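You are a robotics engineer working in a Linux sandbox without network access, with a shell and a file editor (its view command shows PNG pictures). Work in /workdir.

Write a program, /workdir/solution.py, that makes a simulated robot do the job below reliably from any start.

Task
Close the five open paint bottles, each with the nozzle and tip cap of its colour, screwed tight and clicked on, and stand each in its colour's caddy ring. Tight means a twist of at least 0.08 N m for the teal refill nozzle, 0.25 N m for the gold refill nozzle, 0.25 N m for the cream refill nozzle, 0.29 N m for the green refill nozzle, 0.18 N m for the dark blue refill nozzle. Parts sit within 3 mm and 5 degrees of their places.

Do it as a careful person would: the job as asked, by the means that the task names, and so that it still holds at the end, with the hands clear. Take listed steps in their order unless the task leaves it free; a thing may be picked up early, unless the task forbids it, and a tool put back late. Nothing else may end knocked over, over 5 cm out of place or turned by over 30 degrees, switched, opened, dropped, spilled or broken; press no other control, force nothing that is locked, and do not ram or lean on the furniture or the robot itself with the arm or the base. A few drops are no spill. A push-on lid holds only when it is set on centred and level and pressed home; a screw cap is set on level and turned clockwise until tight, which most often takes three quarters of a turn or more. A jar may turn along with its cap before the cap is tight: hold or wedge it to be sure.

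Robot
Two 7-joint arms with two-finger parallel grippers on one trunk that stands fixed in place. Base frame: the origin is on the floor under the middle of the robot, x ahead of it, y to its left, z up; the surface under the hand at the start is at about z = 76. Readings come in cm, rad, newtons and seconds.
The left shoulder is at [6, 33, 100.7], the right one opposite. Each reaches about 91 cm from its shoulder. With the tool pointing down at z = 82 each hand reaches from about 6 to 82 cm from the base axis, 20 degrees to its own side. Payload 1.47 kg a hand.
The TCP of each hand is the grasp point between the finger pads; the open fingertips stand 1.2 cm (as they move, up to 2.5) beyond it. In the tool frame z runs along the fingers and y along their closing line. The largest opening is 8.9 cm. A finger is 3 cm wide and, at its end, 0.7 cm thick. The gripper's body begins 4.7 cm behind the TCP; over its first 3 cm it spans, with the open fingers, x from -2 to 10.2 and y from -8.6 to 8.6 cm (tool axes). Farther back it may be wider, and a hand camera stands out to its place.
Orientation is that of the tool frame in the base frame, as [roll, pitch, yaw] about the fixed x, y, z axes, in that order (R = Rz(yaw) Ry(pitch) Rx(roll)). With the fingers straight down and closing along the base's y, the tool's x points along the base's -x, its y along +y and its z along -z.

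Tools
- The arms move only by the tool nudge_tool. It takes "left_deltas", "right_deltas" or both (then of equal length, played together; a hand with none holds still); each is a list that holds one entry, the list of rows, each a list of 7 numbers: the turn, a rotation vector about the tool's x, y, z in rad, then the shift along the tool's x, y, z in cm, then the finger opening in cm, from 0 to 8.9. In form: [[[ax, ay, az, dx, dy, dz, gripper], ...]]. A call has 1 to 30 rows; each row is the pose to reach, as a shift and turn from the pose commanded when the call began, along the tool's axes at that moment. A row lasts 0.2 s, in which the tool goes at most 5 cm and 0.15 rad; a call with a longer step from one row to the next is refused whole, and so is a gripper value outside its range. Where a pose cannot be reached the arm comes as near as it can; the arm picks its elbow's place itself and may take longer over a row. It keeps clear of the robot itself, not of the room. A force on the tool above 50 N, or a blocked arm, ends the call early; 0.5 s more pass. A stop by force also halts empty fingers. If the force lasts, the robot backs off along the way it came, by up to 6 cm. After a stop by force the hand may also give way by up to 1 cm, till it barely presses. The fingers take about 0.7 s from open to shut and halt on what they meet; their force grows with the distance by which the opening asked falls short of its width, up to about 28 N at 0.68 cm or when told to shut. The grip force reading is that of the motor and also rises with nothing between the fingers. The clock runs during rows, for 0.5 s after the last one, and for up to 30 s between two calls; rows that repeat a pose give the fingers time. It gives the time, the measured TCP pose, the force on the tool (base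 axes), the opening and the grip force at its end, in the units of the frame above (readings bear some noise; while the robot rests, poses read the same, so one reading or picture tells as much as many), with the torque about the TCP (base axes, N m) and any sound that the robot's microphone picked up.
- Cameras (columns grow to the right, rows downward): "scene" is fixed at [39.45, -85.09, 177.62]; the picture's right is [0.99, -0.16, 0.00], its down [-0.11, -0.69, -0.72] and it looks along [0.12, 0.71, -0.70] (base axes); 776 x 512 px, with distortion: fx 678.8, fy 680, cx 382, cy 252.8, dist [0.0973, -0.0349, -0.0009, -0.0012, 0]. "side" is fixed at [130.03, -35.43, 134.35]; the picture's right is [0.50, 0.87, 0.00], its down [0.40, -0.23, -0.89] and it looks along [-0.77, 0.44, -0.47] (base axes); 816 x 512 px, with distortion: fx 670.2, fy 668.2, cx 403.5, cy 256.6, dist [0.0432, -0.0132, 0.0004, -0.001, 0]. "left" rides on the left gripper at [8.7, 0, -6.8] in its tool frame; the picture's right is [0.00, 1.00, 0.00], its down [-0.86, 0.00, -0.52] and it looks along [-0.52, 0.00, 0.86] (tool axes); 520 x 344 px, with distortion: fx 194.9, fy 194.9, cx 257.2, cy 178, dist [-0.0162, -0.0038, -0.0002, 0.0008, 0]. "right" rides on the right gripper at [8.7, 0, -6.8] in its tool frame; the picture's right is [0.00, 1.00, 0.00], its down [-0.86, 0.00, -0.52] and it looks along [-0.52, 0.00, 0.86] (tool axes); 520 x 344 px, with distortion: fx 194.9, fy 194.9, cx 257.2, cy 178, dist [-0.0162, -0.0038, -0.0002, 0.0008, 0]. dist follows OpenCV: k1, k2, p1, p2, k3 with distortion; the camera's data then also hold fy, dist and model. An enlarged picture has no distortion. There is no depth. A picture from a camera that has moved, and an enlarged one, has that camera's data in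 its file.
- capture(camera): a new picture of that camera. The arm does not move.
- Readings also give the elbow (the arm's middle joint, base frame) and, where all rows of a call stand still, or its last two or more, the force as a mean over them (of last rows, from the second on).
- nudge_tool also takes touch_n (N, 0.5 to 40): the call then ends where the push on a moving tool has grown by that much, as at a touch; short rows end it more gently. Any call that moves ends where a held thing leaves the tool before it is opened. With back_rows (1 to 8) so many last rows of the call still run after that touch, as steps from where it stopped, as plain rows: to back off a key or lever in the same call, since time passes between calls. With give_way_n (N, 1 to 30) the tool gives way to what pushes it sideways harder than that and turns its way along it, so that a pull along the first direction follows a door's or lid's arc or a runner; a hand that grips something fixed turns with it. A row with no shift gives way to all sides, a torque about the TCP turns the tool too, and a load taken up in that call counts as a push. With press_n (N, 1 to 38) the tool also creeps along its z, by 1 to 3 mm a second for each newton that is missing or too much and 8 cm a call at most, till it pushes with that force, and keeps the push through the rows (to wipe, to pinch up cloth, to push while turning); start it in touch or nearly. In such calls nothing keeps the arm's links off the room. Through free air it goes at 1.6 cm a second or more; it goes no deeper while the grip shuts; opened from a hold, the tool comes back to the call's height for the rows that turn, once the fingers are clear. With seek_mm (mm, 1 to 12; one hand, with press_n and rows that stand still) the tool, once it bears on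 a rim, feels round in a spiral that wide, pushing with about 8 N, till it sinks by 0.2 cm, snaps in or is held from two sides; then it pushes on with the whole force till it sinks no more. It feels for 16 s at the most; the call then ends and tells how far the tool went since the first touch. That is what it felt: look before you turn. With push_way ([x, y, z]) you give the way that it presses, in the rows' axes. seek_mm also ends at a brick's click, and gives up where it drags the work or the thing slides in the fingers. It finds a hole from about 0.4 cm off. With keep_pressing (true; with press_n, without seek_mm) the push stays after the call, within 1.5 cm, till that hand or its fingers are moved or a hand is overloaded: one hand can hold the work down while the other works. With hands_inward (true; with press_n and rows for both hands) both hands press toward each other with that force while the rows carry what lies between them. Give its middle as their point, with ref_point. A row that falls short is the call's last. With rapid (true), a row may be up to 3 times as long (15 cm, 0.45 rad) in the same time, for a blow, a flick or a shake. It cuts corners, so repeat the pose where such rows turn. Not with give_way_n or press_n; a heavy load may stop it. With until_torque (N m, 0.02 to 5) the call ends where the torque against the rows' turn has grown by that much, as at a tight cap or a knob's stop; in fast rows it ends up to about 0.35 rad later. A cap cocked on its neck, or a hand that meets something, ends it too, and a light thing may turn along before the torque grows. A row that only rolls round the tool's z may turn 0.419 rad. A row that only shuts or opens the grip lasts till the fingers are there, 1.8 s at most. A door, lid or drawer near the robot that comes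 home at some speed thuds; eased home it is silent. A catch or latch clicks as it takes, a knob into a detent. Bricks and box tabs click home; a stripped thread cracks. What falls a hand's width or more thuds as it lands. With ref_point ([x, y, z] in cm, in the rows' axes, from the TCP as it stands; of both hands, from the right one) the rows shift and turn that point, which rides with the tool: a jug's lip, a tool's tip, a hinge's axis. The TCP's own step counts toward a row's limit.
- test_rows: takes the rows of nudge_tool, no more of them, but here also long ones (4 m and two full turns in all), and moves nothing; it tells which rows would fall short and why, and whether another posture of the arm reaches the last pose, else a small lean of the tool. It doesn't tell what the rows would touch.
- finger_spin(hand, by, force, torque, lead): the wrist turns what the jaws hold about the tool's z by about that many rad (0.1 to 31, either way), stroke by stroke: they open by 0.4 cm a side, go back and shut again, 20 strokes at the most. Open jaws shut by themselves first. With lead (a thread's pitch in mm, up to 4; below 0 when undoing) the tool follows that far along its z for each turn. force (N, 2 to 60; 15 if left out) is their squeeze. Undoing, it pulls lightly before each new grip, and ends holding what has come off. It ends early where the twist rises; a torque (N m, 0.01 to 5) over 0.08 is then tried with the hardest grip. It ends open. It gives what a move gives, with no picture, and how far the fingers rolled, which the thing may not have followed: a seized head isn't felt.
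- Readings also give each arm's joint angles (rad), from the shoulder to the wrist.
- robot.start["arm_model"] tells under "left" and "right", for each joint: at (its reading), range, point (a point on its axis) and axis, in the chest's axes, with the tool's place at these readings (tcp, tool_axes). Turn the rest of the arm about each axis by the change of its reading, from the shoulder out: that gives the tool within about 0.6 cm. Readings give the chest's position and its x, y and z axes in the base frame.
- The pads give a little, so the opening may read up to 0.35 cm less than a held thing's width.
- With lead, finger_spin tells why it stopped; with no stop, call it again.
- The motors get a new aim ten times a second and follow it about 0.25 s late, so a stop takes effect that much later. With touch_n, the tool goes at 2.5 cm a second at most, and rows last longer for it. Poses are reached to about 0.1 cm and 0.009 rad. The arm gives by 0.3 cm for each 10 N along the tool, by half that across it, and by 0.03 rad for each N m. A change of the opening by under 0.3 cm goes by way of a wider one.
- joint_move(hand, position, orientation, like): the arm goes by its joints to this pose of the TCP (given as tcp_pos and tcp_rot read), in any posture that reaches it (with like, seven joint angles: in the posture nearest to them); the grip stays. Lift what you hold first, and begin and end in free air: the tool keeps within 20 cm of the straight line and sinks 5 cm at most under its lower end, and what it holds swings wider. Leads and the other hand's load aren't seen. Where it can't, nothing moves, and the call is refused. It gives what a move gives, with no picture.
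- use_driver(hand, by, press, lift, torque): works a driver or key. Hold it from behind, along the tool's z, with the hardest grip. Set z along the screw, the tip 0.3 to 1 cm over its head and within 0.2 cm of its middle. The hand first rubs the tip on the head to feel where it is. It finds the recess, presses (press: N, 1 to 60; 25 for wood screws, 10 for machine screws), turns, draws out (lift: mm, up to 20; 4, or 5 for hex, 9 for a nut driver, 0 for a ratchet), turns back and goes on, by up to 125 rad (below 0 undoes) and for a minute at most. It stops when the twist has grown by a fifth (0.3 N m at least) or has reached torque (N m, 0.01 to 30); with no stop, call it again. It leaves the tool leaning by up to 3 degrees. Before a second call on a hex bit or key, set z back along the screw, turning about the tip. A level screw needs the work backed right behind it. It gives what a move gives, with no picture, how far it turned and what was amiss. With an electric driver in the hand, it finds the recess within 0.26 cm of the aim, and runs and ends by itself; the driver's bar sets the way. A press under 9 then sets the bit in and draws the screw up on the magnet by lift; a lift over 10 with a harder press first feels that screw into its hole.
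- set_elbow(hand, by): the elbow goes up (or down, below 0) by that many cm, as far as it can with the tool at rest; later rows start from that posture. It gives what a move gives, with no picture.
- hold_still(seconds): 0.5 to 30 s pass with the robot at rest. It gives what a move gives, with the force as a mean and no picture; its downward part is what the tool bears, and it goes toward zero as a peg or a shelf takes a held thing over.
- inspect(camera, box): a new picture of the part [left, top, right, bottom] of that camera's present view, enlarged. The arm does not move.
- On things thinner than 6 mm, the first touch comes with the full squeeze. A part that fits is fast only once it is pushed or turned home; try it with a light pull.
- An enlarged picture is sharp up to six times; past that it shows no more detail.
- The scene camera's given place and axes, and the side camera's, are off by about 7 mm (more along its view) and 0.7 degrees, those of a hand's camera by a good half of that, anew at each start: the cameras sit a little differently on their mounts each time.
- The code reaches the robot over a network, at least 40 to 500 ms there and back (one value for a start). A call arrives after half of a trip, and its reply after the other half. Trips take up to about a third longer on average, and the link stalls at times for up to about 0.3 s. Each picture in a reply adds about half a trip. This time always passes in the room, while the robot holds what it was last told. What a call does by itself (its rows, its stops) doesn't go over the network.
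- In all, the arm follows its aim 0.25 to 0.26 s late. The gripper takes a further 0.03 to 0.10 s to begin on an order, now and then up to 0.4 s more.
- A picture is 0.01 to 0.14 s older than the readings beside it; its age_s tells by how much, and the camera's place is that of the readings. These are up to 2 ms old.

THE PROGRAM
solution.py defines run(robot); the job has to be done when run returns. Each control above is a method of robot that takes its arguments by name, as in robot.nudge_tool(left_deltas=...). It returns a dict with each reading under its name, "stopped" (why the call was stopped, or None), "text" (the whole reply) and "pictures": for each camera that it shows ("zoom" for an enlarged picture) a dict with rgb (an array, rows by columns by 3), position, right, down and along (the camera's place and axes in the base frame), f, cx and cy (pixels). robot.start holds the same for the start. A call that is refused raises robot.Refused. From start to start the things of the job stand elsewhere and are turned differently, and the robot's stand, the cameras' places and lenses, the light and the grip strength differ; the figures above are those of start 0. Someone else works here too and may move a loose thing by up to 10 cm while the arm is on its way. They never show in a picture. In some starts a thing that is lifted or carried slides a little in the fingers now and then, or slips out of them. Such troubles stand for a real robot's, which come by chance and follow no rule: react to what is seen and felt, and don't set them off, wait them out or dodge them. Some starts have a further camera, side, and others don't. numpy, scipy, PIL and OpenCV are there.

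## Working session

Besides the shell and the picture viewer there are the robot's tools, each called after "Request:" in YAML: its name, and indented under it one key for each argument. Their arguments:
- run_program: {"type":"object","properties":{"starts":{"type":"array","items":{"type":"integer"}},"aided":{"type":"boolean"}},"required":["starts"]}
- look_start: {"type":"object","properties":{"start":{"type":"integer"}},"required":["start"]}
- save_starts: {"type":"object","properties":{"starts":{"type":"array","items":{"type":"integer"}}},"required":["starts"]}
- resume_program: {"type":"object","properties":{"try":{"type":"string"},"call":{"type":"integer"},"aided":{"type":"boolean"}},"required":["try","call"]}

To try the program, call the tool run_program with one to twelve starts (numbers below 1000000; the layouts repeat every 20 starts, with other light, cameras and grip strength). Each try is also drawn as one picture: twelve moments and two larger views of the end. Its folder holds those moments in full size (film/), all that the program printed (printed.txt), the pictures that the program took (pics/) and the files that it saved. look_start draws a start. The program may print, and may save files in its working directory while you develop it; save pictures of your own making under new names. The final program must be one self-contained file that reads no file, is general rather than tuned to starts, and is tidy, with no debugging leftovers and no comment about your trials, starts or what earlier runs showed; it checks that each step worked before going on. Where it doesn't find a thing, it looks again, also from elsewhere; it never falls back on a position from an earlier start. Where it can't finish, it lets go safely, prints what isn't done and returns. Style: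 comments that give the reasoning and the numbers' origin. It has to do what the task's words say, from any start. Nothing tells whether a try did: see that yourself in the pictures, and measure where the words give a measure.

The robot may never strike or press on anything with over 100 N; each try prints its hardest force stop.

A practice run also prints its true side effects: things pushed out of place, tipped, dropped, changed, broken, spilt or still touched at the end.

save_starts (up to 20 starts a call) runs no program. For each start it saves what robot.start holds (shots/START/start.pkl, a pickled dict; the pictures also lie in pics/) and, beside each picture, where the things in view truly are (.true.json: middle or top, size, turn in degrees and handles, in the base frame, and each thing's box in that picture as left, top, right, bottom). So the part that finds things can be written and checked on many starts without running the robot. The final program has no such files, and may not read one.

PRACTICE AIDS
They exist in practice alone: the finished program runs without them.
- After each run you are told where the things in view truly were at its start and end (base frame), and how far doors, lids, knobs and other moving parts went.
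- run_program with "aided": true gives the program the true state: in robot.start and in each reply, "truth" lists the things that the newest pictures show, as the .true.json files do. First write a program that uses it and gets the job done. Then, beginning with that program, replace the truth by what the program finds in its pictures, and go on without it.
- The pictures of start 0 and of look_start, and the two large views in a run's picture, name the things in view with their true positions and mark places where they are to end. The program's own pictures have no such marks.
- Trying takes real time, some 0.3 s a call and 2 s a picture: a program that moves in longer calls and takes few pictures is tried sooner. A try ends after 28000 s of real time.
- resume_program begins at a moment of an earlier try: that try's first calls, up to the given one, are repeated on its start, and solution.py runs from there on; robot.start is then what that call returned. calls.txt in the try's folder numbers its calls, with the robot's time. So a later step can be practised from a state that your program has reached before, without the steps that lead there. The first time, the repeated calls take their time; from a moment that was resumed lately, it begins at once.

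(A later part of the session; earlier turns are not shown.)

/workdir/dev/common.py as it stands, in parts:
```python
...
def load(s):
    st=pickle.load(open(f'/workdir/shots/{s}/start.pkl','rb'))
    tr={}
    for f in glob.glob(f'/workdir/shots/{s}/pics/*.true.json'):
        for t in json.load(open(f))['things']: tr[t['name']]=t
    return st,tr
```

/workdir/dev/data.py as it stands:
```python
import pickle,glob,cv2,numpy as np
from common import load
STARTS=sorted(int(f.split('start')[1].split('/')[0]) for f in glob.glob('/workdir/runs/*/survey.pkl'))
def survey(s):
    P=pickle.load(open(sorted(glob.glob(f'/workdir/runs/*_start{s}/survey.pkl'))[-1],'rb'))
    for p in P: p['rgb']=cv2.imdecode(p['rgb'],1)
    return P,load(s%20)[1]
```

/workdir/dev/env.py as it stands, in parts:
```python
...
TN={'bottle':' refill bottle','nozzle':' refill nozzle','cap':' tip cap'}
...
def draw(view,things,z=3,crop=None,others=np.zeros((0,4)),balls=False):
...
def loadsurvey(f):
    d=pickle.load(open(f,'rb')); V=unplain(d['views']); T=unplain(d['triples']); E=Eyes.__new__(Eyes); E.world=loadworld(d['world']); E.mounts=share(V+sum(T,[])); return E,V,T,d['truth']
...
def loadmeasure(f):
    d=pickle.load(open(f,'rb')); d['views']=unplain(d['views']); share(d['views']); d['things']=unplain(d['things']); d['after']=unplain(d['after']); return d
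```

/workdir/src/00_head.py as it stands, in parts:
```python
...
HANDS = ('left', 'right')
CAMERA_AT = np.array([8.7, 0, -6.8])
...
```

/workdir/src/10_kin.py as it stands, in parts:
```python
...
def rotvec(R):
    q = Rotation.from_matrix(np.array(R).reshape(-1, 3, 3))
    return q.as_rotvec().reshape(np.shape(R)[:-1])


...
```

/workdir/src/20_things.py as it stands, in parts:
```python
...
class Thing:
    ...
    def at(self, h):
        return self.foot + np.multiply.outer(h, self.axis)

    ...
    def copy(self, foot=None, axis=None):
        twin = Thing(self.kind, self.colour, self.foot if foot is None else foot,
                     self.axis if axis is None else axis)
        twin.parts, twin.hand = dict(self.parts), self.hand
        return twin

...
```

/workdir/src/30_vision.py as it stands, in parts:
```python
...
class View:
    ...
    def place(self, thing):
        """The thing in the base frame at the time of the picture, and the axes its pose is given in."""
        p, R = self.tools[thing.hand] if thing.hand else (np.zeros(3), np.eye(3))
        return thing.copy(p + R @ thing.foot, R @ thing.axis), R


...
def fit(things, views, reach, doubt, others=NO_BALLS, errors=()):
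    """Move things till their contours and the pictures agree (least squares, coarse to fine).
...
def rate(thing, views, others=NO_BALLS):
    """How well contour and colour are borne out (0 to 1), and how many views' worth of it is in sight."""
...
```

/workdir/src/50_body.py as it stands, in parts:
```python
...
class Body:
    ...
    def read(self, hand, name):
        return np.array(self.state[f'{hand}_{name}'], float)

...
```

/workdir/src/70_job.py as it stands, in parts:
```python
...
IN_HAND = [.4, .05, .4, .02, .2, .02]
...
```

Request:
run_program:
  starts: [0]

```text
start 0: the program ran to its end; ended at 99 s after 97 calls; force stops 0; side effects: none; picture: runs/012_start0/film.png
truly, at the start (base frame, cm): bottle caddy middle [69.4, 15.6, 79.0], turned 105.0 degrees; teal refill bottle middle [56.0, 22.1, 82.9], turned -92.0 degrees; gold refill bottle middle [64.5, 53.0, 82.9], turned -89.0 degrees; cream refill bottle middle [72.3, 37.0, 82.9], turned 41.0 degrees; green refill bottle middle [44.6, 27.9, 82.9], turned 81.0 degrees; dark blue refill bottle middle [43.5, 38.3, 82.9], turned -29.0 degrees; teal refill nozzle middle [42.0, 0.9, 78.9], turned -135.0 degrees; teal tip cap middle [46.2, -27.2, 77.1], turned 78.0 degrees; gold refill nozzle middle [65.9, -17.1, 78.9], turned -105.0 degrees; gold tip cap middle [53.9, -13.6, 77.9], turned 42.0 degrees; cream refill nozzle middle [72.1, -13.1, 78.9], turned -113.0 degrees; cream tip cap middle [42.8, -24.3, 77.1], turned 93.0 degrees; green refill nozzle middle [56.1, -18.0, 78.9], turned -137.0 degrees; green tip cap middle [48.1, 21.7, 77.9], turned -177.0 degrees; dark blue refill nozzle middle [58.7, 13.7, 78.9], turned 145.0 degrees; dark blue tip cap middle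 [47.0, 1.2, 78.7], turned -12.0 degrees
truly, at the end (base frame, cm): bottle caddy middle [69.4, 15.6, 79.0], turned 105.0 degrees; teal refill bottle middle [56.0, 22.1, 82.9], turned -92.0 degrees; gold refill bottle middle [64.5, 53.0, 82.9], turned -89.0 degrees; cream refill bottle middle [72.3, 37.0, 82.9], turned 41.0 degrees; green refill bottle middle [44.6, 27.9, 82.9], turned 81.0 degrees; dark blue refill bottle middle [43.5, 38.3, 82.9], turned -29.0 degrees; teal refill nozzle middle [42.0, 0.9, 78.9], turned -135.0 degrees; teal tip cap middle [46.2, -27.2, 77.1], turned 78.0 degrees; gold refill nozzle middle [65.9, -17.1, 78.9], turned -105.0 degrees; gold tip cap middle [53.9, -13.6, 77.9], turned 42.0 degrees; cream refill nozzle middle [72.1, -13.1, 78.9], turned -113.0 degrees; cream tip cap middle [42.8, -24.3, 77.1], turned 93.0 degrees; green refill nozzle middle [56.1, -18.0, 78.9], turned -137.0 degrees; green tip cap middle [48.1, 21.7, 77.9], turned -177.0 degrees; dark blue refill nozzle middle [58.7, 13.7, 78.9], turned 145.0 degrees; dark blue tip cap middle [47.0, 1.2, 78.7], turned -12.0 degrees
```

```bash
cd /workdir; python - <<'EOF'
import pickle,numpy as np,cv2
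np.set_printoptions(precision=3,suppress=True,linewidth=170)
D=pickle.load(open('runs/012_start0/noise.pkl','rb'))
cv2.imwrite('/tmp/a.png',np.hstack([D[0]['rgb'],D[4]['rgb']])[...,::-1]); print(D[0]['rgb'].shape,D[0]['f'],D[0]['axes'],D[0]['origin'])
print('spotter reading spread',np.std([d['other'][0] for d in D],0),np.std([d['origin'] for d in D],0))
EOF
```

```text
(347, 520, 3) 969.9 [[-1.     0.    -0.001]
 [-0.001 -0.28   0.96 ]
 [ 0.     0.96   0.28 ]] [ 49.92 -17.97 107.9 ]
spotter reading spread [0.003 0.003 0.005] [0.001 0.005 0.002]
```

View /tmp/a.png

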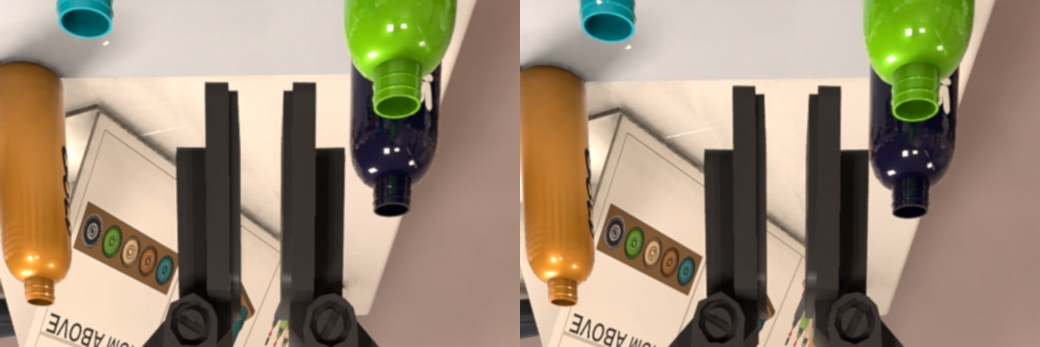

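```bash
cd /workdir; python - <<'EOF'
import pickle,numpy as np,cv2
np.set_printoptions(precision=3,suppress=True,linewidth=170)
D=pickle.load(open('runs/012_start0/noise.pkl','rb'))
def g(d): return np.float32(cv2.GaussianBlur(d['rgb'],(0,0),1).mean(-1))
def track(T,box,im):
    x0,y0,x1,y1=box; r=cv2.matchTemplate(im,T[y0:y1,x0:x1],cv2.TM_CCOEFF_NORMED); j,i=np.unravel_index(r.argmax(),r.shape)
    f=lambda a,b,c:.5*(a-c)/(a+c-2*b)
    return np.array([i+f(*r[j,i-1:i+2])-x0,j+f(*r[j-1:j+2,i])-y0])
T=g(D[0]); X=[];B=[];Rd=[];C=[]
for d in D:
    im=g(d); a=track(T,(195,85,325,140),im); b=track(T,(70,195,170,290),im)
    tip=d['read'][0]+2.4*d['read'][1][:,2]; loc=(tip-D[0]['origin'])@D[0]['axes']; s=d['f']/27.5
    X.append((a-(d['c']-D[0]['c']))/s); B.append((b-(d['c']-D[0]['c']))/s); Rd.append(d['f']*loc[:2]/loc[2]/s); C.append((d['cmd']@D[0]['axes'])[:2])
X,B,Rd,C=map(np.array,(X,B,Rd,C)); Rd-=Rd[0]; CC=np.cumsum(C,0)
for k in range(0,46): print(k,'cmd',C[k],'true step',X[k]-X[k-1],'read step',Rd[k]-Rd[k-1],'| true-read',X[k]-Rd[k],'true-cmd',X[k]-CC[k],'bg',B[k]) if k<26 else 0
for sl in (slice(1,24),slice(24,46)):
    print('std true-read',(X-Rd)[sl].std(0),'true-cmd',(X-CC)[sl].std(0),'step: true-cmd',(np.diff(X,axis=0)-C[1:])[sl].std(0),'true-read',np.diff(X-Rd,axis=0)[sl].std(0))
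EOF
```

```text
0 cmd [0. 0.] true step [-0.201 -0.913] read step [-0.185 -0.634] | true-read [0. 0.] true-cmd [0. 0.] bg [ 0. -0.]
1 cmd [-0.03  -0.006] true step [-0.127  0.293] read step [-0.15   0.044] | true-read [0.022 0.249] true-cmd [-0.097  0.299] bg [0.059 0.257]
2 cmd [-0.06  -0.046] true step [ 0.    -0.001] read step [-0.013 -0.006] | true-read [0.035 0.254] true-cmd [-0.037  0.344] bg [0.058 0.256]
3 cmd [ 0.1   -0.076] true step [ 0.114 -0.395] read step [ 0.119 -0.097] | true-read [ 0.03  -0.043] true-cmd [-0.023  0.025] bg [-0.002 -0.002]
4 cmd [ 0.2   -0.152] true step [0.181 0.409] read step [0.155 0.076] | true-read [0.056 0.289] true-cmd [-0.041  0.586] bg [0.06  0.256]
5 cmd [0.05 0.01] true step [0.108 0.071] read step [0.11  0.095] | true-read [0.054 0.266] true-cmd [0.016 0.647] bg [0.058 0.256]
6 cmd [0. 0.] true step [-0.007 -0.004] read step [ 0.    -0.006] | true-read [0.047 0.267] true-cmd [0.009 0.642] bg [0.059 0.256]
7 cmd [-0.03   0.006] true step [-0.017  0.07 ] read step [-0.013  0.042] | true-read [0.042 0.294] true-cmd [0.022 0.706] bg [0.059 0.256]
8 cmd [-0.06  -0.012] true step [-0.109 -0.409] read step [-0.11  -0.112] | true-read [ 0.043 -0.003] true-cmd [-0.028  0.31 ] bg [-0.002 -0.002]
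9 cmd [-0.1  -0.02] true step [-0.125 -0.19 ] read step [-0.136 -0.125] | true-read [ 0.054 -0.068] true-cmd [-0.052  0.139] bg [-0.002 -0.003]
10 cmd [0.2   0.152] true step [0.25  0.338] read step [0.255 0.015] | true-read [0.049 0.255] true-cmd [-0.002  0.326] bg [0.059 0.256]
11 cmd [ 0.05 -0.01] true step [ 0.147 -0.211] read step [0.138 0.106] | true-read [ 0.059 -0.062] true-cmd [0.095 0.125] bg [-0.002 -0.002]
12 cmd [0. 0.] true step [-0.006  0.318] read step [ 0.006 -0.024] | true-read [0.047 0.281] true-cmd [0.089 0.443] bg [0.058 0.256]
13 cmd [0.03  0.023] true step [ 0.001 -0.004] read step [0. 0.] | true-read [0.047 0.277] true-cmd [0.06  0.417] bg [0.057 0.256]
14 cmd [ 0.06  -0.012] true step [ 0.152 -0.54 ] read step [ 0.153 -0.189] | true-read [ 0.047 -0.074] true-cmd [ 0.152 -0.111] bg [-0.003 -0.002]
15 cmd [0.1   0.076] true step [0.162 0.106] read step [0.133 0.128] | true-read [ 0.076 -0.096] true-cmd [ 0.213 -0.081] bg [-0.002 -0.002]
16 cmd [-0.2   -0.152] true step [-0.331 -0.063] read step [-0.273 -0.101] | true-read [ 0.018 -0.059] true-cmd [0.082 0.007] bg [ 0.001 -0.003]
17 cmd [-0.05   0.038] true step [-0.099  0.232] read step [-0.124 -0.063] | true-read [0.042 0.236] true-cmd [0.033 0.201] bg [0.058 0.257]
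18 cmd [0. 0.] true step [0.002 0.001] read step [0.012 0.006] | true-read [0.032 0.23 ] true-cmd [0.035 0.202] bg [0.058 0.256]
19 cmd [0.03  0.023] true step [ 0.001 -0.001] read step [0. 0.] | true-read [0.032 0.229] true-cmd [0.006 0.178] bg [0.058 0.256]
20 cmd [ 0.06  -0.046] true step [0.138 0.016] read step [ 0.125 -0.018] | true-read [0.045 0.263] true-cmd [0.084 0.239] bg [0.058 0.257]
21 cmd [0.1   0.076] true step [ 0.146 -0.379] read step [ 0.159 -0.018] | true-read [ 0.033 -0.098] true-cmd [ 0.13  -0.216] bg [-0.001 -0.002]
22 cmd [ 0.2   -0.152] true step [0.206 0.319] read step [0.194 0.031] | true-read [0.044 0.19 ] true-cmd [0.135 0.255] bg [0.059 0.257]
23 cmd [-0.05  0.01] true step [-0.126 -0.035] read step [-0.142 -0.133] | true-read [0.06  0.288] true-cmd [0.06 0.21] bg [0.059 0.256]
24 cmd [0. 0.] true step [0.002 0.005] read step [-0.     0.015] | true-read [0.062 0.278] true-cmd [0.062 0.216] bg [0.058 0.256]
25 cmd [-0.03  -0.023] true step [ 0.064 -0.007] read step [ 0.062 -0.003] | true-read [0.064 0.274] true-cmd [0.155 0.231] bg [0.059 0.256]
std true-read [0.013 0.155] true-cmd [0.073 0.24 ] step: true-cmd [0.055 0.26 ] true-read [0.017 0.214]
std true-read [0.019 0.157] true-cmd [0.081 0.217] step: true-cmd [0.076 0.241] true-read [0.018 0.226]
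```

```bash
cd /workdir; python - <<'EOF'
import pickle,numpy as np,cv2
np.set_printoptions(precision=3,suppress=True,linewidth=170)
D=pickle.load(open('runs/012_start0/noise.pkl','rb'))
def g(d):
    s=D[0]['f']/d['f']; M=np.array([[s,0,D[0]['c'][0]-s*d['c'][0]],[0,s,D[0]['c'][1]-s*d['c'][1]]])
    return cv2.warpAffine(np.float32(cv2.GaussianBlur(d['rgb'],(0,0),1).mean(-1)),M,(520,347))
def track(T,box,im):
    x0,y0,x1,y1=box; r=cv2.matchTemplate(im,T[y0:y1,x0:x1],cv2.TM_CCOEFF_NORMED); j,i=np.unravel_index(r.argmax(),r.shape)
    f=lambda a,b,c:.5*(a-c)/(a+c-2*b)
    return np.array([i+f(*r[j,i-1:i+2])-x0,j+f(*r[j-1:j+2,i])-y0])
T=g(D[0]); X=[];B=[];Rd=[];C=[]; s=D[0]['f']/27.5
for d in D:
    im=g(d); a=track(T,(195,78,325,140),im); b=track(T,(70,195,170,290),im)
    tip=d['read'][0]+2.4*d['read'][1][:,2]; loc=(tip-D[0]['origin'])@D[0]['axes']
    X.append(a/s); B.append(b/s); Rd.append(D[0]['f']*loc[:2]/loc[2]/s); cc=d['cmd']@D[0]['axes']; C.append(cc[:2]-loc[:2]/loc[2]*cc[2])
X,B,Rd,C=map(np.array,(X,B,Rd,C)); Rd-=Rd[0]; CC=np.cumsum(C,0); print('bg',B.std(0))
for k in range(24,46): print(k,'cmd',C[k],'true step',X[k]-X[k-1],'read step',Rd[k]-Rd[k-1],'true-cmd',X[k]-CC[k])
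for sl in (slice(1,24),slice(24,46)):
    print('std true-read',(X-Rd)[sl].std(0),'true-cmd',(X-CC)[sl].std(0),'step: true-cmd',(np.diff(X,axis=0)-C[1:])[sl].std(0),'true-read',np.diff(X-Rd,axis=0)[sl].std(0))
P=np.array([d['read'][0] for d in D]); CM=np.array([d['cmd'] for d in D]); e=P-np.cumsum(CM,0); e-=e.mean(0)
print('read - sum of commands std',e.std(0)); print('corr with last command sign',[np.corrcoef(e[:,i],np.sign(CM[:,i]))[0,1] for i in range(3)])
Q=np.array([d['q'] for d in D]); print(np.diff(Q,axis=0)[24:36]*1000)
EOF
```

```text
bg [0.001 0.002]
24 cmd [0. 0.] true step [0.002 0.007] read step [-0.     0.015] true-cmd [ 0.064 -0.162]
25 cmd [-0.031 -0.003] true step [ 0.066 -0.01 ] read step [ 0.062 -0.003] true-cmd [ 0.16  -0.169]
26 cmd [ 0.062 -0.064] true step [0.123 0.013] read step [0.105 0.074] true-cmd [ 0.222 -0.092]
27 cmd [-0.102  0.106] true step [-0.16   0.124] read step [-0.135  0.071] true-cmd [ 0.164 -0.074]
28 cmd [0.194 0.209] true step [0.127 0.512] read step [0.134 0.511] true-cmd [0.097 0.229]
29 cmd [0.051 0.006] true step [ 0.173 -0.064] read step [ 0.157 -0.105] true-cmd [0.218 0.158]
30 cmd [0. 0.] true step [-0.004 -0.   ] read step [-0.     0.006] true-cmd [0.215 0.158]
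31 cmd [-0.031  0.031] true step [0.002 0.004] read step [0. 0.] true-cmd [0.248 0.13 ]
32 cmd [0.062 0.008] true step [-0.001 -0.003] read step [0. 0.] true-cmd [0.186 0.119]
33 cmd [-0.098  0.013] true step [-0.186  0.06 ] read step [-0.18   0.034] true-cmd [0.098 0.166]
34 cmd [-0.205  0.207] true step [-0.046  0.296] read step [-0.025  0.262] true-cmd [0.257 0.255]
35 cmd [0.049 0.052] true step [-0.     0.034] read step [-0.009  0.078] true-cmd [0.208 0.237]
36 cmd [0. 0.] true step [-0.    -0.011] read step [ 0.    -0.005] true-cmd [0.208 0.226]
37 cmd [0.031 0.004] true step [ 0.152 -0.205] read step [ 0.163 -0.247] true-cmd [0.329 0.017]
38 cmd [-0.061  0.062] true step [-0.203  0.043] read step [-0.223  0.09 ] true-cmd [ 0.187 -0.002]
39 cmd [-0.098 -0.104] true step [-0.118 -0.014] read step [-0.096 -0.042] true-cmd [0.167 0.088]
40 cmd [-0.198  0.026] true step [-0.231 -0.004] read step [-0.242  0.007] true-cmd [0.134 0.057]
41 cmd [0.05  0.052] true step [-0.024  0.072] read step [-0.001  0.07 ] true-cmd [0.06  0.077]
42 cmd [0. 0.] true step [-0.003  0.002] read step [ 0.   -0.02] true-cmd [0.057 0.079]
43 cmd [-0.03  -0.004] true step [ 0.    -0.002] read step [0. 0.] true-cmd [0.087 0.081]
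44 cmd [0.06  0.008] true step [ 0.021 -0.073] read step [-0.011 -0.056] true-cmd [0.048 0.   ]
45 cmd [-0.101  0.103] true step [-0.148  0.21 ] read step [-0.112  0.243] true-cmd [0.001 0.107]
std true-read [0.013 0.031] true-cmd [0.073 0.087] step: true-cmd [0.055 0.07 ] true-read [0.017 0.032]
std true-read [0.018 0.034] true-cmd [0.081 0.12 ] step: true-cmd [0.076 0.093] true-read [0.017 0.03 ]
read - sum of commands std [0.05  0.051 0.067]
corr with last command sign [np.float64(0.002913554215147563), np.float64(0.042511432617355877), np.float64(-0.07308255861628286)]
[[  0.  -2.   0.   3.   0.   0.   0.]
 [  0.  -3.   0.   4.   0.  -2.   1.]
 [ -2.   2.  -2.  -2.   0.   2.  -5.]
 [ -2.  -9.   0.   3.   0.   3.  -3.]
 [  2.  -2.   0.   4.   0.   0.   3.]
 [  0.   0.   0.  -2.   2.   0.   0.]
 [  0.   0.   0.   0.   0.   0.   0.]
 [  0.   0.   0.   0.   0.   0.   0.]
 [  0.   5.   2. -10.  -2.   5.   2.]
 [ -2.  -1.  -2.   1.   0.   2.  -4.]
 [  0.  -2.  -2.   2.   0.  -2.  -1.]
 [  0.   0.   0.   0.   0.   0.   0.]]
```

```bash
cd /workdir; python - <<'EOF'
import pickle,numpy as np,cv2
from scipy.spatial.transform import Rotation as Ro
np.set_printoptions(precision=4,suppress=True,linewidth=170)
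D=pickle.load(open('runs/012_start0/noise.pkl','rb'))
R0=D[0]['read'][1]; W=np.array([Ro.from_matrix(R0.T@d['read'][1]).as_rotvec() for d in D]); print(W.mean(0),W.std(0))
P=np.array([d['read'][0] for d in D]); CM=np.array([d['cmd'] for d in D]); e=P-np.cumsum(CM,0)-[50,8,100]; print(e.mean(0),e.std(0)); print([np.corrcoef(e[1:,i],e[:-1,i])[0,1] for i in range(3)])
Q=np.array([d['q'] for d in D]); print(np.unique(Q[:,0]),np.unique(Q[:,1])[:12],np.unique(Q[:,6]))
EOF
```

```text
[-0.0004 -0.     -0.0014] [0.0008 0.     0.0009]
[ 0.008  -0.0052  0.0332] [0.05   0.0506 0.0668]
[np.float64(0.38793633662020466), np.float64(0.43987189797920906), np.float64(0.6850760477187983)]
[0.415 0.417 0.419 0.421 0.422 0.424] [0.075 0.077 0.079 0.08  0.082 0.084 0.086 0.087 0.089 0.091 0.093 0.094] [2.082 2.084 2.086 2.087 2.089 2.091 2.093 2.094 2.096 2.098]
```

```bash
cd /workdir; cat > /tmp/a.py <<'EOF'
exec(open('/workdir/dev/env.py').read())
np.set_printoptions(precision=3)
E,V,T,tr=loadsurvey('runs/011_start11/survey82.pkl')
for h in HANDS:
    A=np.array([(v.origin-v.tools[h][0])@v.tools[h][1] for v in V if v.hand==h]); W=np.array([rotvec(v.tools[h][1].T@v.axes) for v in V if v.hand==h]); print(h,A.mean(0),A.std(0),W.std(0))
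d=loadmeasure('runs/011_start11/m/012.pkl'); v=d['views'][0]; t=d['things'][0]; print(t.foot,t.axis,rate(t,[v]))
ims=[draw(v,[t],2,300)]
for reach in (.2,.35,.7):
    u=t.copy(); fit([u],[v],reach,IN_HAND); print(reach,u.foot,u.axis,rate(u,[v])); ims.append(draw(v,[u],2,300))
cv2.imwrite('/tmp/a.png',np.clip(np.hstack(ims)[...,::-1]*1.6,0,255))
EOF
python /tmp/a.py
```

```text
Traceback (most recent call last):
  File "/tmp/a.py", line 3, in <module>
    E,V,T,tr=loadsurvey('runs/011_start11/survey82.pkl')
             ~~~~~~~~~~^^^^^^^^^^^^^^^^^^^^^^^^^^^^^^^^^
  File "<string>", line 53, in loadsurvey
FileNotFoundError: [Errno 2] No such file or directory: 'runs/011_start11/survey82.pkl'
```

View /tmp/a.png

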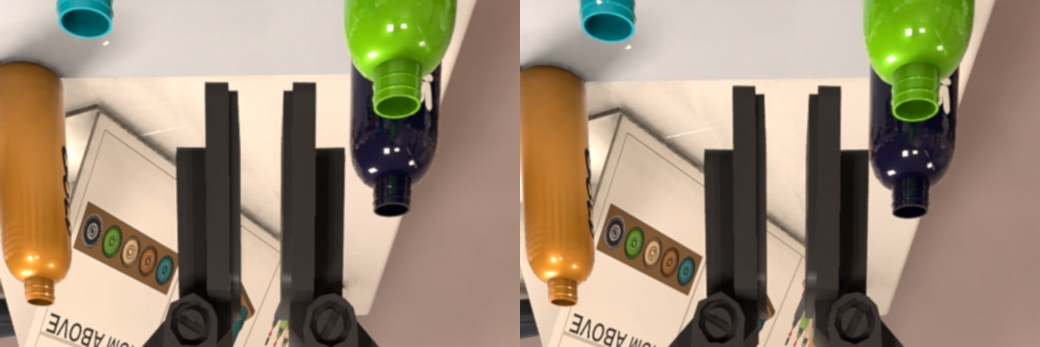

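```bash
cd /workdir; sed -i "s#'runs/011_start11/survey82.pkl'#glob.glob('runs/011_start11/survey*.pkl')[0]#" /tmp/a.py; python /tmp/a.py && echo ok
```

```text
left [ 8.632 -0.103 -6.831] [0.094 0.059 0.052] [0.003 0.002 0.003]
right [ 8.624  0.076 -6.745] [0.06  0.066 0.036] [0.001 0.001 0.001]
[-0.034 -0.     2.76 ] [-0.003  0.    -1.   ] (np.float64(0.022117949029172915), np.float64(0.7555555555555555))
0.2 [-0.564  0.1    2.909] [ 0.163 -0.001 -0.987] (np.float64(0.06930721117148966), np.float64(0.6888888888888889))
0.35 [-0.619  0.101  2.958] [ 0.236  0.001 -0.972] (np.float64(0.06365994654206462), np.float64(0.7333333333333333))
0.7 [-0.629  0.103  2.957] [ 0.272  0.    -0.962] (np.float64(0.09660597404035488), np.float64(0.6904761904761905))
ok[ WARN:0@1.018] global loadsave.cpp:1063 imwrite_ Unsupported depth image for selected encoder is fallbacked to CV_8U.
```

View /tmp/a.png

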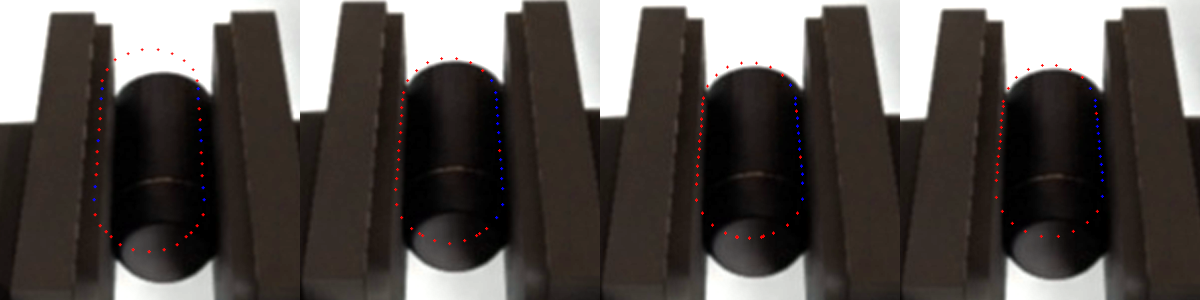

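```bash
cd /workdir; cat > /tmp/b.py <<'EOF'
exec(open('/workdir/dev/env.py').read())
np.set_printoptions(precision=3)
E,V,T,tr=loadsurvey(glob.glob('runs/011_start11/survey*.pkl')[0]); st=load(11)[0]
for v in V[:16]+sum(T[:3],[]):
    h=v.hand; print(h,v.tools[h][0].round(0),(v.origin-v.tools[h][0])@v.tools[h][1],rotvec(v.tools[h][1].T@v.axes))
for h in HANDS:
    p=np.array(st[h+'_tcp_pos']);R=Rotation.from_euler('xyz',st[h+'_tcp_rot']).as_matrix(); print('start',h,(st['pictures'][h]['position']-p)@R)
for n in range(1,13):
    for v in loadmeasure(f'runs/011_start11/m/{n:03d}.pkl')['views']:
        h=v.hand; print(n,h,v.tools[h][0].round(0),(v.origin-v.tools[h][0])@v.tools[h][1],rotvec(v.tools[h][1].T@v.axes))
EOF
python /tmp/b.py
```

```text
left [ 27.  34. 111.] [ 8.586 -0.148 -6.873] [-0.429 -0.424  1.53 ]
left [ 27.  34. 111.] [ 8.586 -0.158 -6.873] [-0.429 -0.424  1.529]
left [ 34.   9. 111.] [ 8.623 -0.13  -6.898] [-0.428 -0.426  1.53 ]
left [ 34.   9. 111.] [ 8.635 -0.161 -6.901] [-0.428 -0.426  1.53 ]
left [ 50.   8. 111.] [ 8.599 -0.124 -6.763] [-0.425 -0.429  1.53 ]
left [ 50.   8. 111.] [ 8.601 -0.134 -6.763] [-0.425 -0.429  1.53 ]
left [ 62.   9. 111.] [ 8.493 -0.054 -6.817] [-0.427 -0.427  1.527]
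left [ 62.   9. 111.] [ 8.487 -0.038 -6.8  ] [-0.428 -0.428  1.526]
left [ 62.  36. 111.] [ 8.652 -0.107 -6.849] [-0.425 -0.428  1.53 ]
left [ 62.  36. 111.] [ 8.648 -0.12  -6.85 ] [-0.425 -0.428  1.53 ]
left [ 50.  38. 112.] [ 8.56   0.038 -6.902] [-0.43  -0.425  1.528]
left [ 50.  38. 112.] [ 8.552  0.018 -6.883] [-0.43  -0.424  1.527]
left [ 50.  14. 111.] [ 8.775 -0.147 -6.808] [-0.422 -0.428  1.523]
left [ 50.  14. 111.] [ 8.758 -0.135 -6.795] [-0.421 -0.428  1.522]
left [ 42.  12. 111.] [ 8.777 -0.127 -6.763] [-0.425 -0.428  1.531]
left [ 42.  12. 111.] [ 8.788 -0.118 -6.765] [-0.425 -0.429  1.53 ]
left [ 34.   9. 111.] [ 8.642 -0.151 -6.908] [-0.428 -0.426  1.53 ]
left [ 37.   9. 111.] [ 8.67  -0.054 -6.896] [-0.427 -0.426  1.531]
left [ 34.  12. 111.] [ 8.614 -0.045 -6.936] [-0.426 -0.427  1.529]
left [ 62.  36. 111.] [ 8.644 -0.111 -6.85 ] [-0.425 -0.428  1.53 ]
left [ 66.  36. 111.] [ 8.616 -0.146 -6.857] [-0.425 -0.428  1.529]
left [ 62.  39. 111.] [ 8.63  -0.115 -6.854] [-0.424 -0.43   1.529]
left [ 42.  12. 111.] [ 8.78  -0.118 -6.76 ] [-0.425 -0.429  1.53 ]
left [ 43.  15. 111.] [ 8.748 -0.113 -6.803] [-0.425 -0.426  1.531]
left [ 39.  13. 111.] [ 8.743 -0.161 -6.768] [-0.425 -0.427  1.531]
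start left [ 8.74   0.091 -6.79 ]
start right [ 8.746 -0.085 -6.757]
1 right [ 60. -42.  87.] [ 8.696  0.088 -6.762] [-0.426 -0.426  1.529]
2 right [ 60. -42.  83.] [ 8.696  0.041 -6.72 ] [-0.428 -0.425  1.529]
3 right [54.  6. 94.] [ 8.554  0.119 -6.756] [-0.425 -0.428  1.529]
3 left [47. 17. 98.] [ 8.734  0.009 -6.955] [-0.424 -0.425  1.53 ]
4 right [54.  6. 92.] [ 8.593  0.075 -6.771] [-0.426 -0.428  1.53 ]
4 left [47. 17. 99.] [ 8.722 -0.006 -6.925] [-0.424 -0.425  1.529]
5 right [54.  6. 92.] [ 8.584  0.081 -6.757] [-0.426 -0.428  1.53 ]
5 left [47. 17. 99.] [ 8.716 -0.011 -6.918] [-0.424 -0.425  1.529]
6 right [54.  6. 92.] [ 8.574  0.044 -6.769] [-0.426 -0.428  1.529]
6 left [47. 17. 99.] [ 8.722 -0.006 -6.925] [-0.424 -0.425  1.529]
7 right [53.  6. 96.] [ 8.596  0.112 -6.709] [-0.427 -0.428  1.531]
7 left [47. 17. 99.] [ 8.719 -0.019 -6.922] [-0.424 -0.425  1.529]
8 left [54. 15. 88.] [ 8.599 -0.131 -6.929] [-0.424 -0.426  1.527]
9 right [53.  7. 97.] [ 8.572 -0.005 -6.747] [-0.425 -0.428  1.529]
9 right [53.  7. 97.] [ 8.729 -0.017 -6.747] [-0.424 -0.424  1.534]
10 right [54.  6. 97.] [ 8.726  0.046 -6.707] [-0.427 -0.424  1.531]
10 right [53.  6. 97.] [ 8.568  0.069 -6.733] [-0.426 -0.429  1.531]
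11 left [42. -4. 88.] [ 8.721  0.168 -6.797] [-0.427 -0.424  1.53 ]
12 left [42. -4. 84.] [ 8.682  0.137 -6.816] [-0.426 -0.425  1.53 ]
```

```bash
cd /workdir; cat > /tmp/b.py <<'EOF'
exec(open('/workdir/dev/env.py').read())
np.set_printoptions(precision=3)
A=[];W=[]
for s in range(20):
    st=load(s)[0]
    for h in HANDS:
        p=np.array(st[h+'_tcp_pos']);R=Rotation.from_euler('xyz',st[h+'_tcp_rot']).as_matrix(); c=st['pictures'][h]; A.append((c['position']-p)@R); W.append(R.T@c['along'])
print(np.mean(A,0),np.std(A,0),np.mean(W,0),np.std(W,0))
AX=np.array([[0,1,0],[-.8557,0,-.5174],[-.5174,0,.8557]]).T
for run in ('011_start0','011_start11','011_start9'):
  for f in sorted(glob.glob(f'runs/{run}/m/*.pkl')):
    d=loadmeasure(f); t=d['after'][0]
    if not t.hand: continue
    v=d['views'][0]; v.stance.value[:]=0; out=[]
    for mode in (0,1):
        if mode: R=v.axes@AX.T; v.tools[t.hand]=(v.origin-R@CAMERA_AT,R)
        u=t.copy(); 
        for _ in range(2): fit([u],[v],.4,[.4,.4,.1,.01,.05,.01])
        out+=[u.at(1.),np.round(rate(u,[v])[0],2)]
    T=d['truth'][t.colour+TN[t.kind]]['centre']
    print(run,f[-7:-4],t,t.hand,*out,'err',v.place(u)[0].middle-T)
EOF
python /tmp/b.py
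```

```text
[ 8.661  0.006 -6.788] [0.105 0.097 0.053] [-0.517  0.     0.856] [0.001 0.001 0.   ]
011_start0 002 teal nozzle left [0.017 0.154 1.561] 0.67 [-0.017  0.04   1.588] 0.67 err [-0.044  0.114  0.093]
011_start0 003 teal nozzle left [-0.051  0.163  1.594] 0.6 [-0.055  0.04   1.619] 0.59 err [0.028 0.181 0.081]
011_start0 004 teal nozzle left [-0.063  0.184  1.621] 0.61 [-0.068  0.042  1.637] 0.61 err [0.021 0.173 0.096]
011_start0 005 teal nozzle left [-0.067  0.15   1.59 ] 0.6 [-0.055  0.041  1.624] 0.59 err [-0.011  0.215  0.074]
011_start0 006 teal nozzle left [-0.041  0.187  1.605] 0.59 [-0.058  0.043  1.626] 0.6 err [0.039 0.138 0.057]
011_start0 007 teal nozzle left [-0.075  0.184  1.598] 0.57 [-0.062  0.045  1.623] 0.56 err [0.021 0.221 0.073]
011_start0 008 teal nozzle left [-0.052  0.174  1.625] 0.59 [-0.07   0.039  1.64 ] 0.6 err [0.094 0.171 0.06 ]
011_start0 009 teal nozzle left [-0.048  0.186  1.64 ] 0.58 [-0.076  0.042  1.648] 0.58 err [0.094 0.191 0.053]
011_start0 010 teal nozzle left [-0.086  0.18   1.607] 0.58 [-0.067  0.042  1.631] 0.58 err [0.031 0.21  0.102]
011_start0 013 green nozzle right [-1.004  0.168  1.93 ] 0.4 [-1.057  0.056  1.902] 0.39 err [-0.019 -0.088 -0.098]
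011_start0 014 green nozzle right [-1.057 -0.01   1.715] 0.39 [-0.882  0.049  1.75 ] 0.55 err [-0.096 -0.099  0.122]
011_start11 002 dark blue nozzle right [-0.969  0.129  1.904] 0.53 [-1.022  0.07   1.892] 0.47 err [-0.138  0.082 -0.059]
011_start11 003 dark blue nozzle right [-1.079  0.177  1.818] 0.37 [-0.959  0.083  1.812] 0.36 err [-0.278 -0.172  0.02 ]
011_start11 004 dark blue nozzle right [-1.019  0.126  1.8  ] 0.35 [-0.925  0.076  1.802] 0.34 err [-0.242 -0.136  0.047]
011_start11 005 dark blue nozzle right [-1.009  0.131  1.809] 0.38 [-0.915  0.076  1.796] 0.38 err [-0.263 -0.143  0.041]
011_start11 006 dark blue nozzle right [-0.874  0.115  1.82 ] 0.36 [-0.973  0.074  1.847] 0.36 err [-0.329 -0.177 -0.004]
011_start11 012 dark blue cap left [-0.162  0.17   1.755] 0.08 [-0.164  0.035  1.737] 0.08 err [-0.067  0.116 -0.152]
011_start9 002 dark blue nozzle right [0.765 0.314 1.966] 0.62 [0.773 0.192 1.94 ] 0.62 err [ 0.44  -0.003 -0.073]
011_start9 003 dark blue nozzle right [0.888 0.267 1.807] 0.51 [0.949 0.173 1.756] 0.5 err [0.126 0.255 0.063]
011_start9 004 dark blue nozzle right [0.889 0.243 1.752] 0.46 [0.982 0.171 1.724] 0.46 err [0.032 0.253 0.082]
011_start9 009 teal nozzle left [-0.059  0.099  1.869] 0.64 [-0.046 -0.046  1.881] 0.64 err [-0.029 -0.087 -0.051]
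011_start9 010 teal nozzle left [-0.102  0.073  1.801] 0.62 [ 0.009 -0.058  1.828] 0.63 err [ 0.074 -0.098  0.1  ]
011_start9 011 teal nozzle left [-0.125  0.058  1.797] 0.64 [ 0.008 -0.052  1.821] 0.65 err [-0.019 -0.141  0.131]
```

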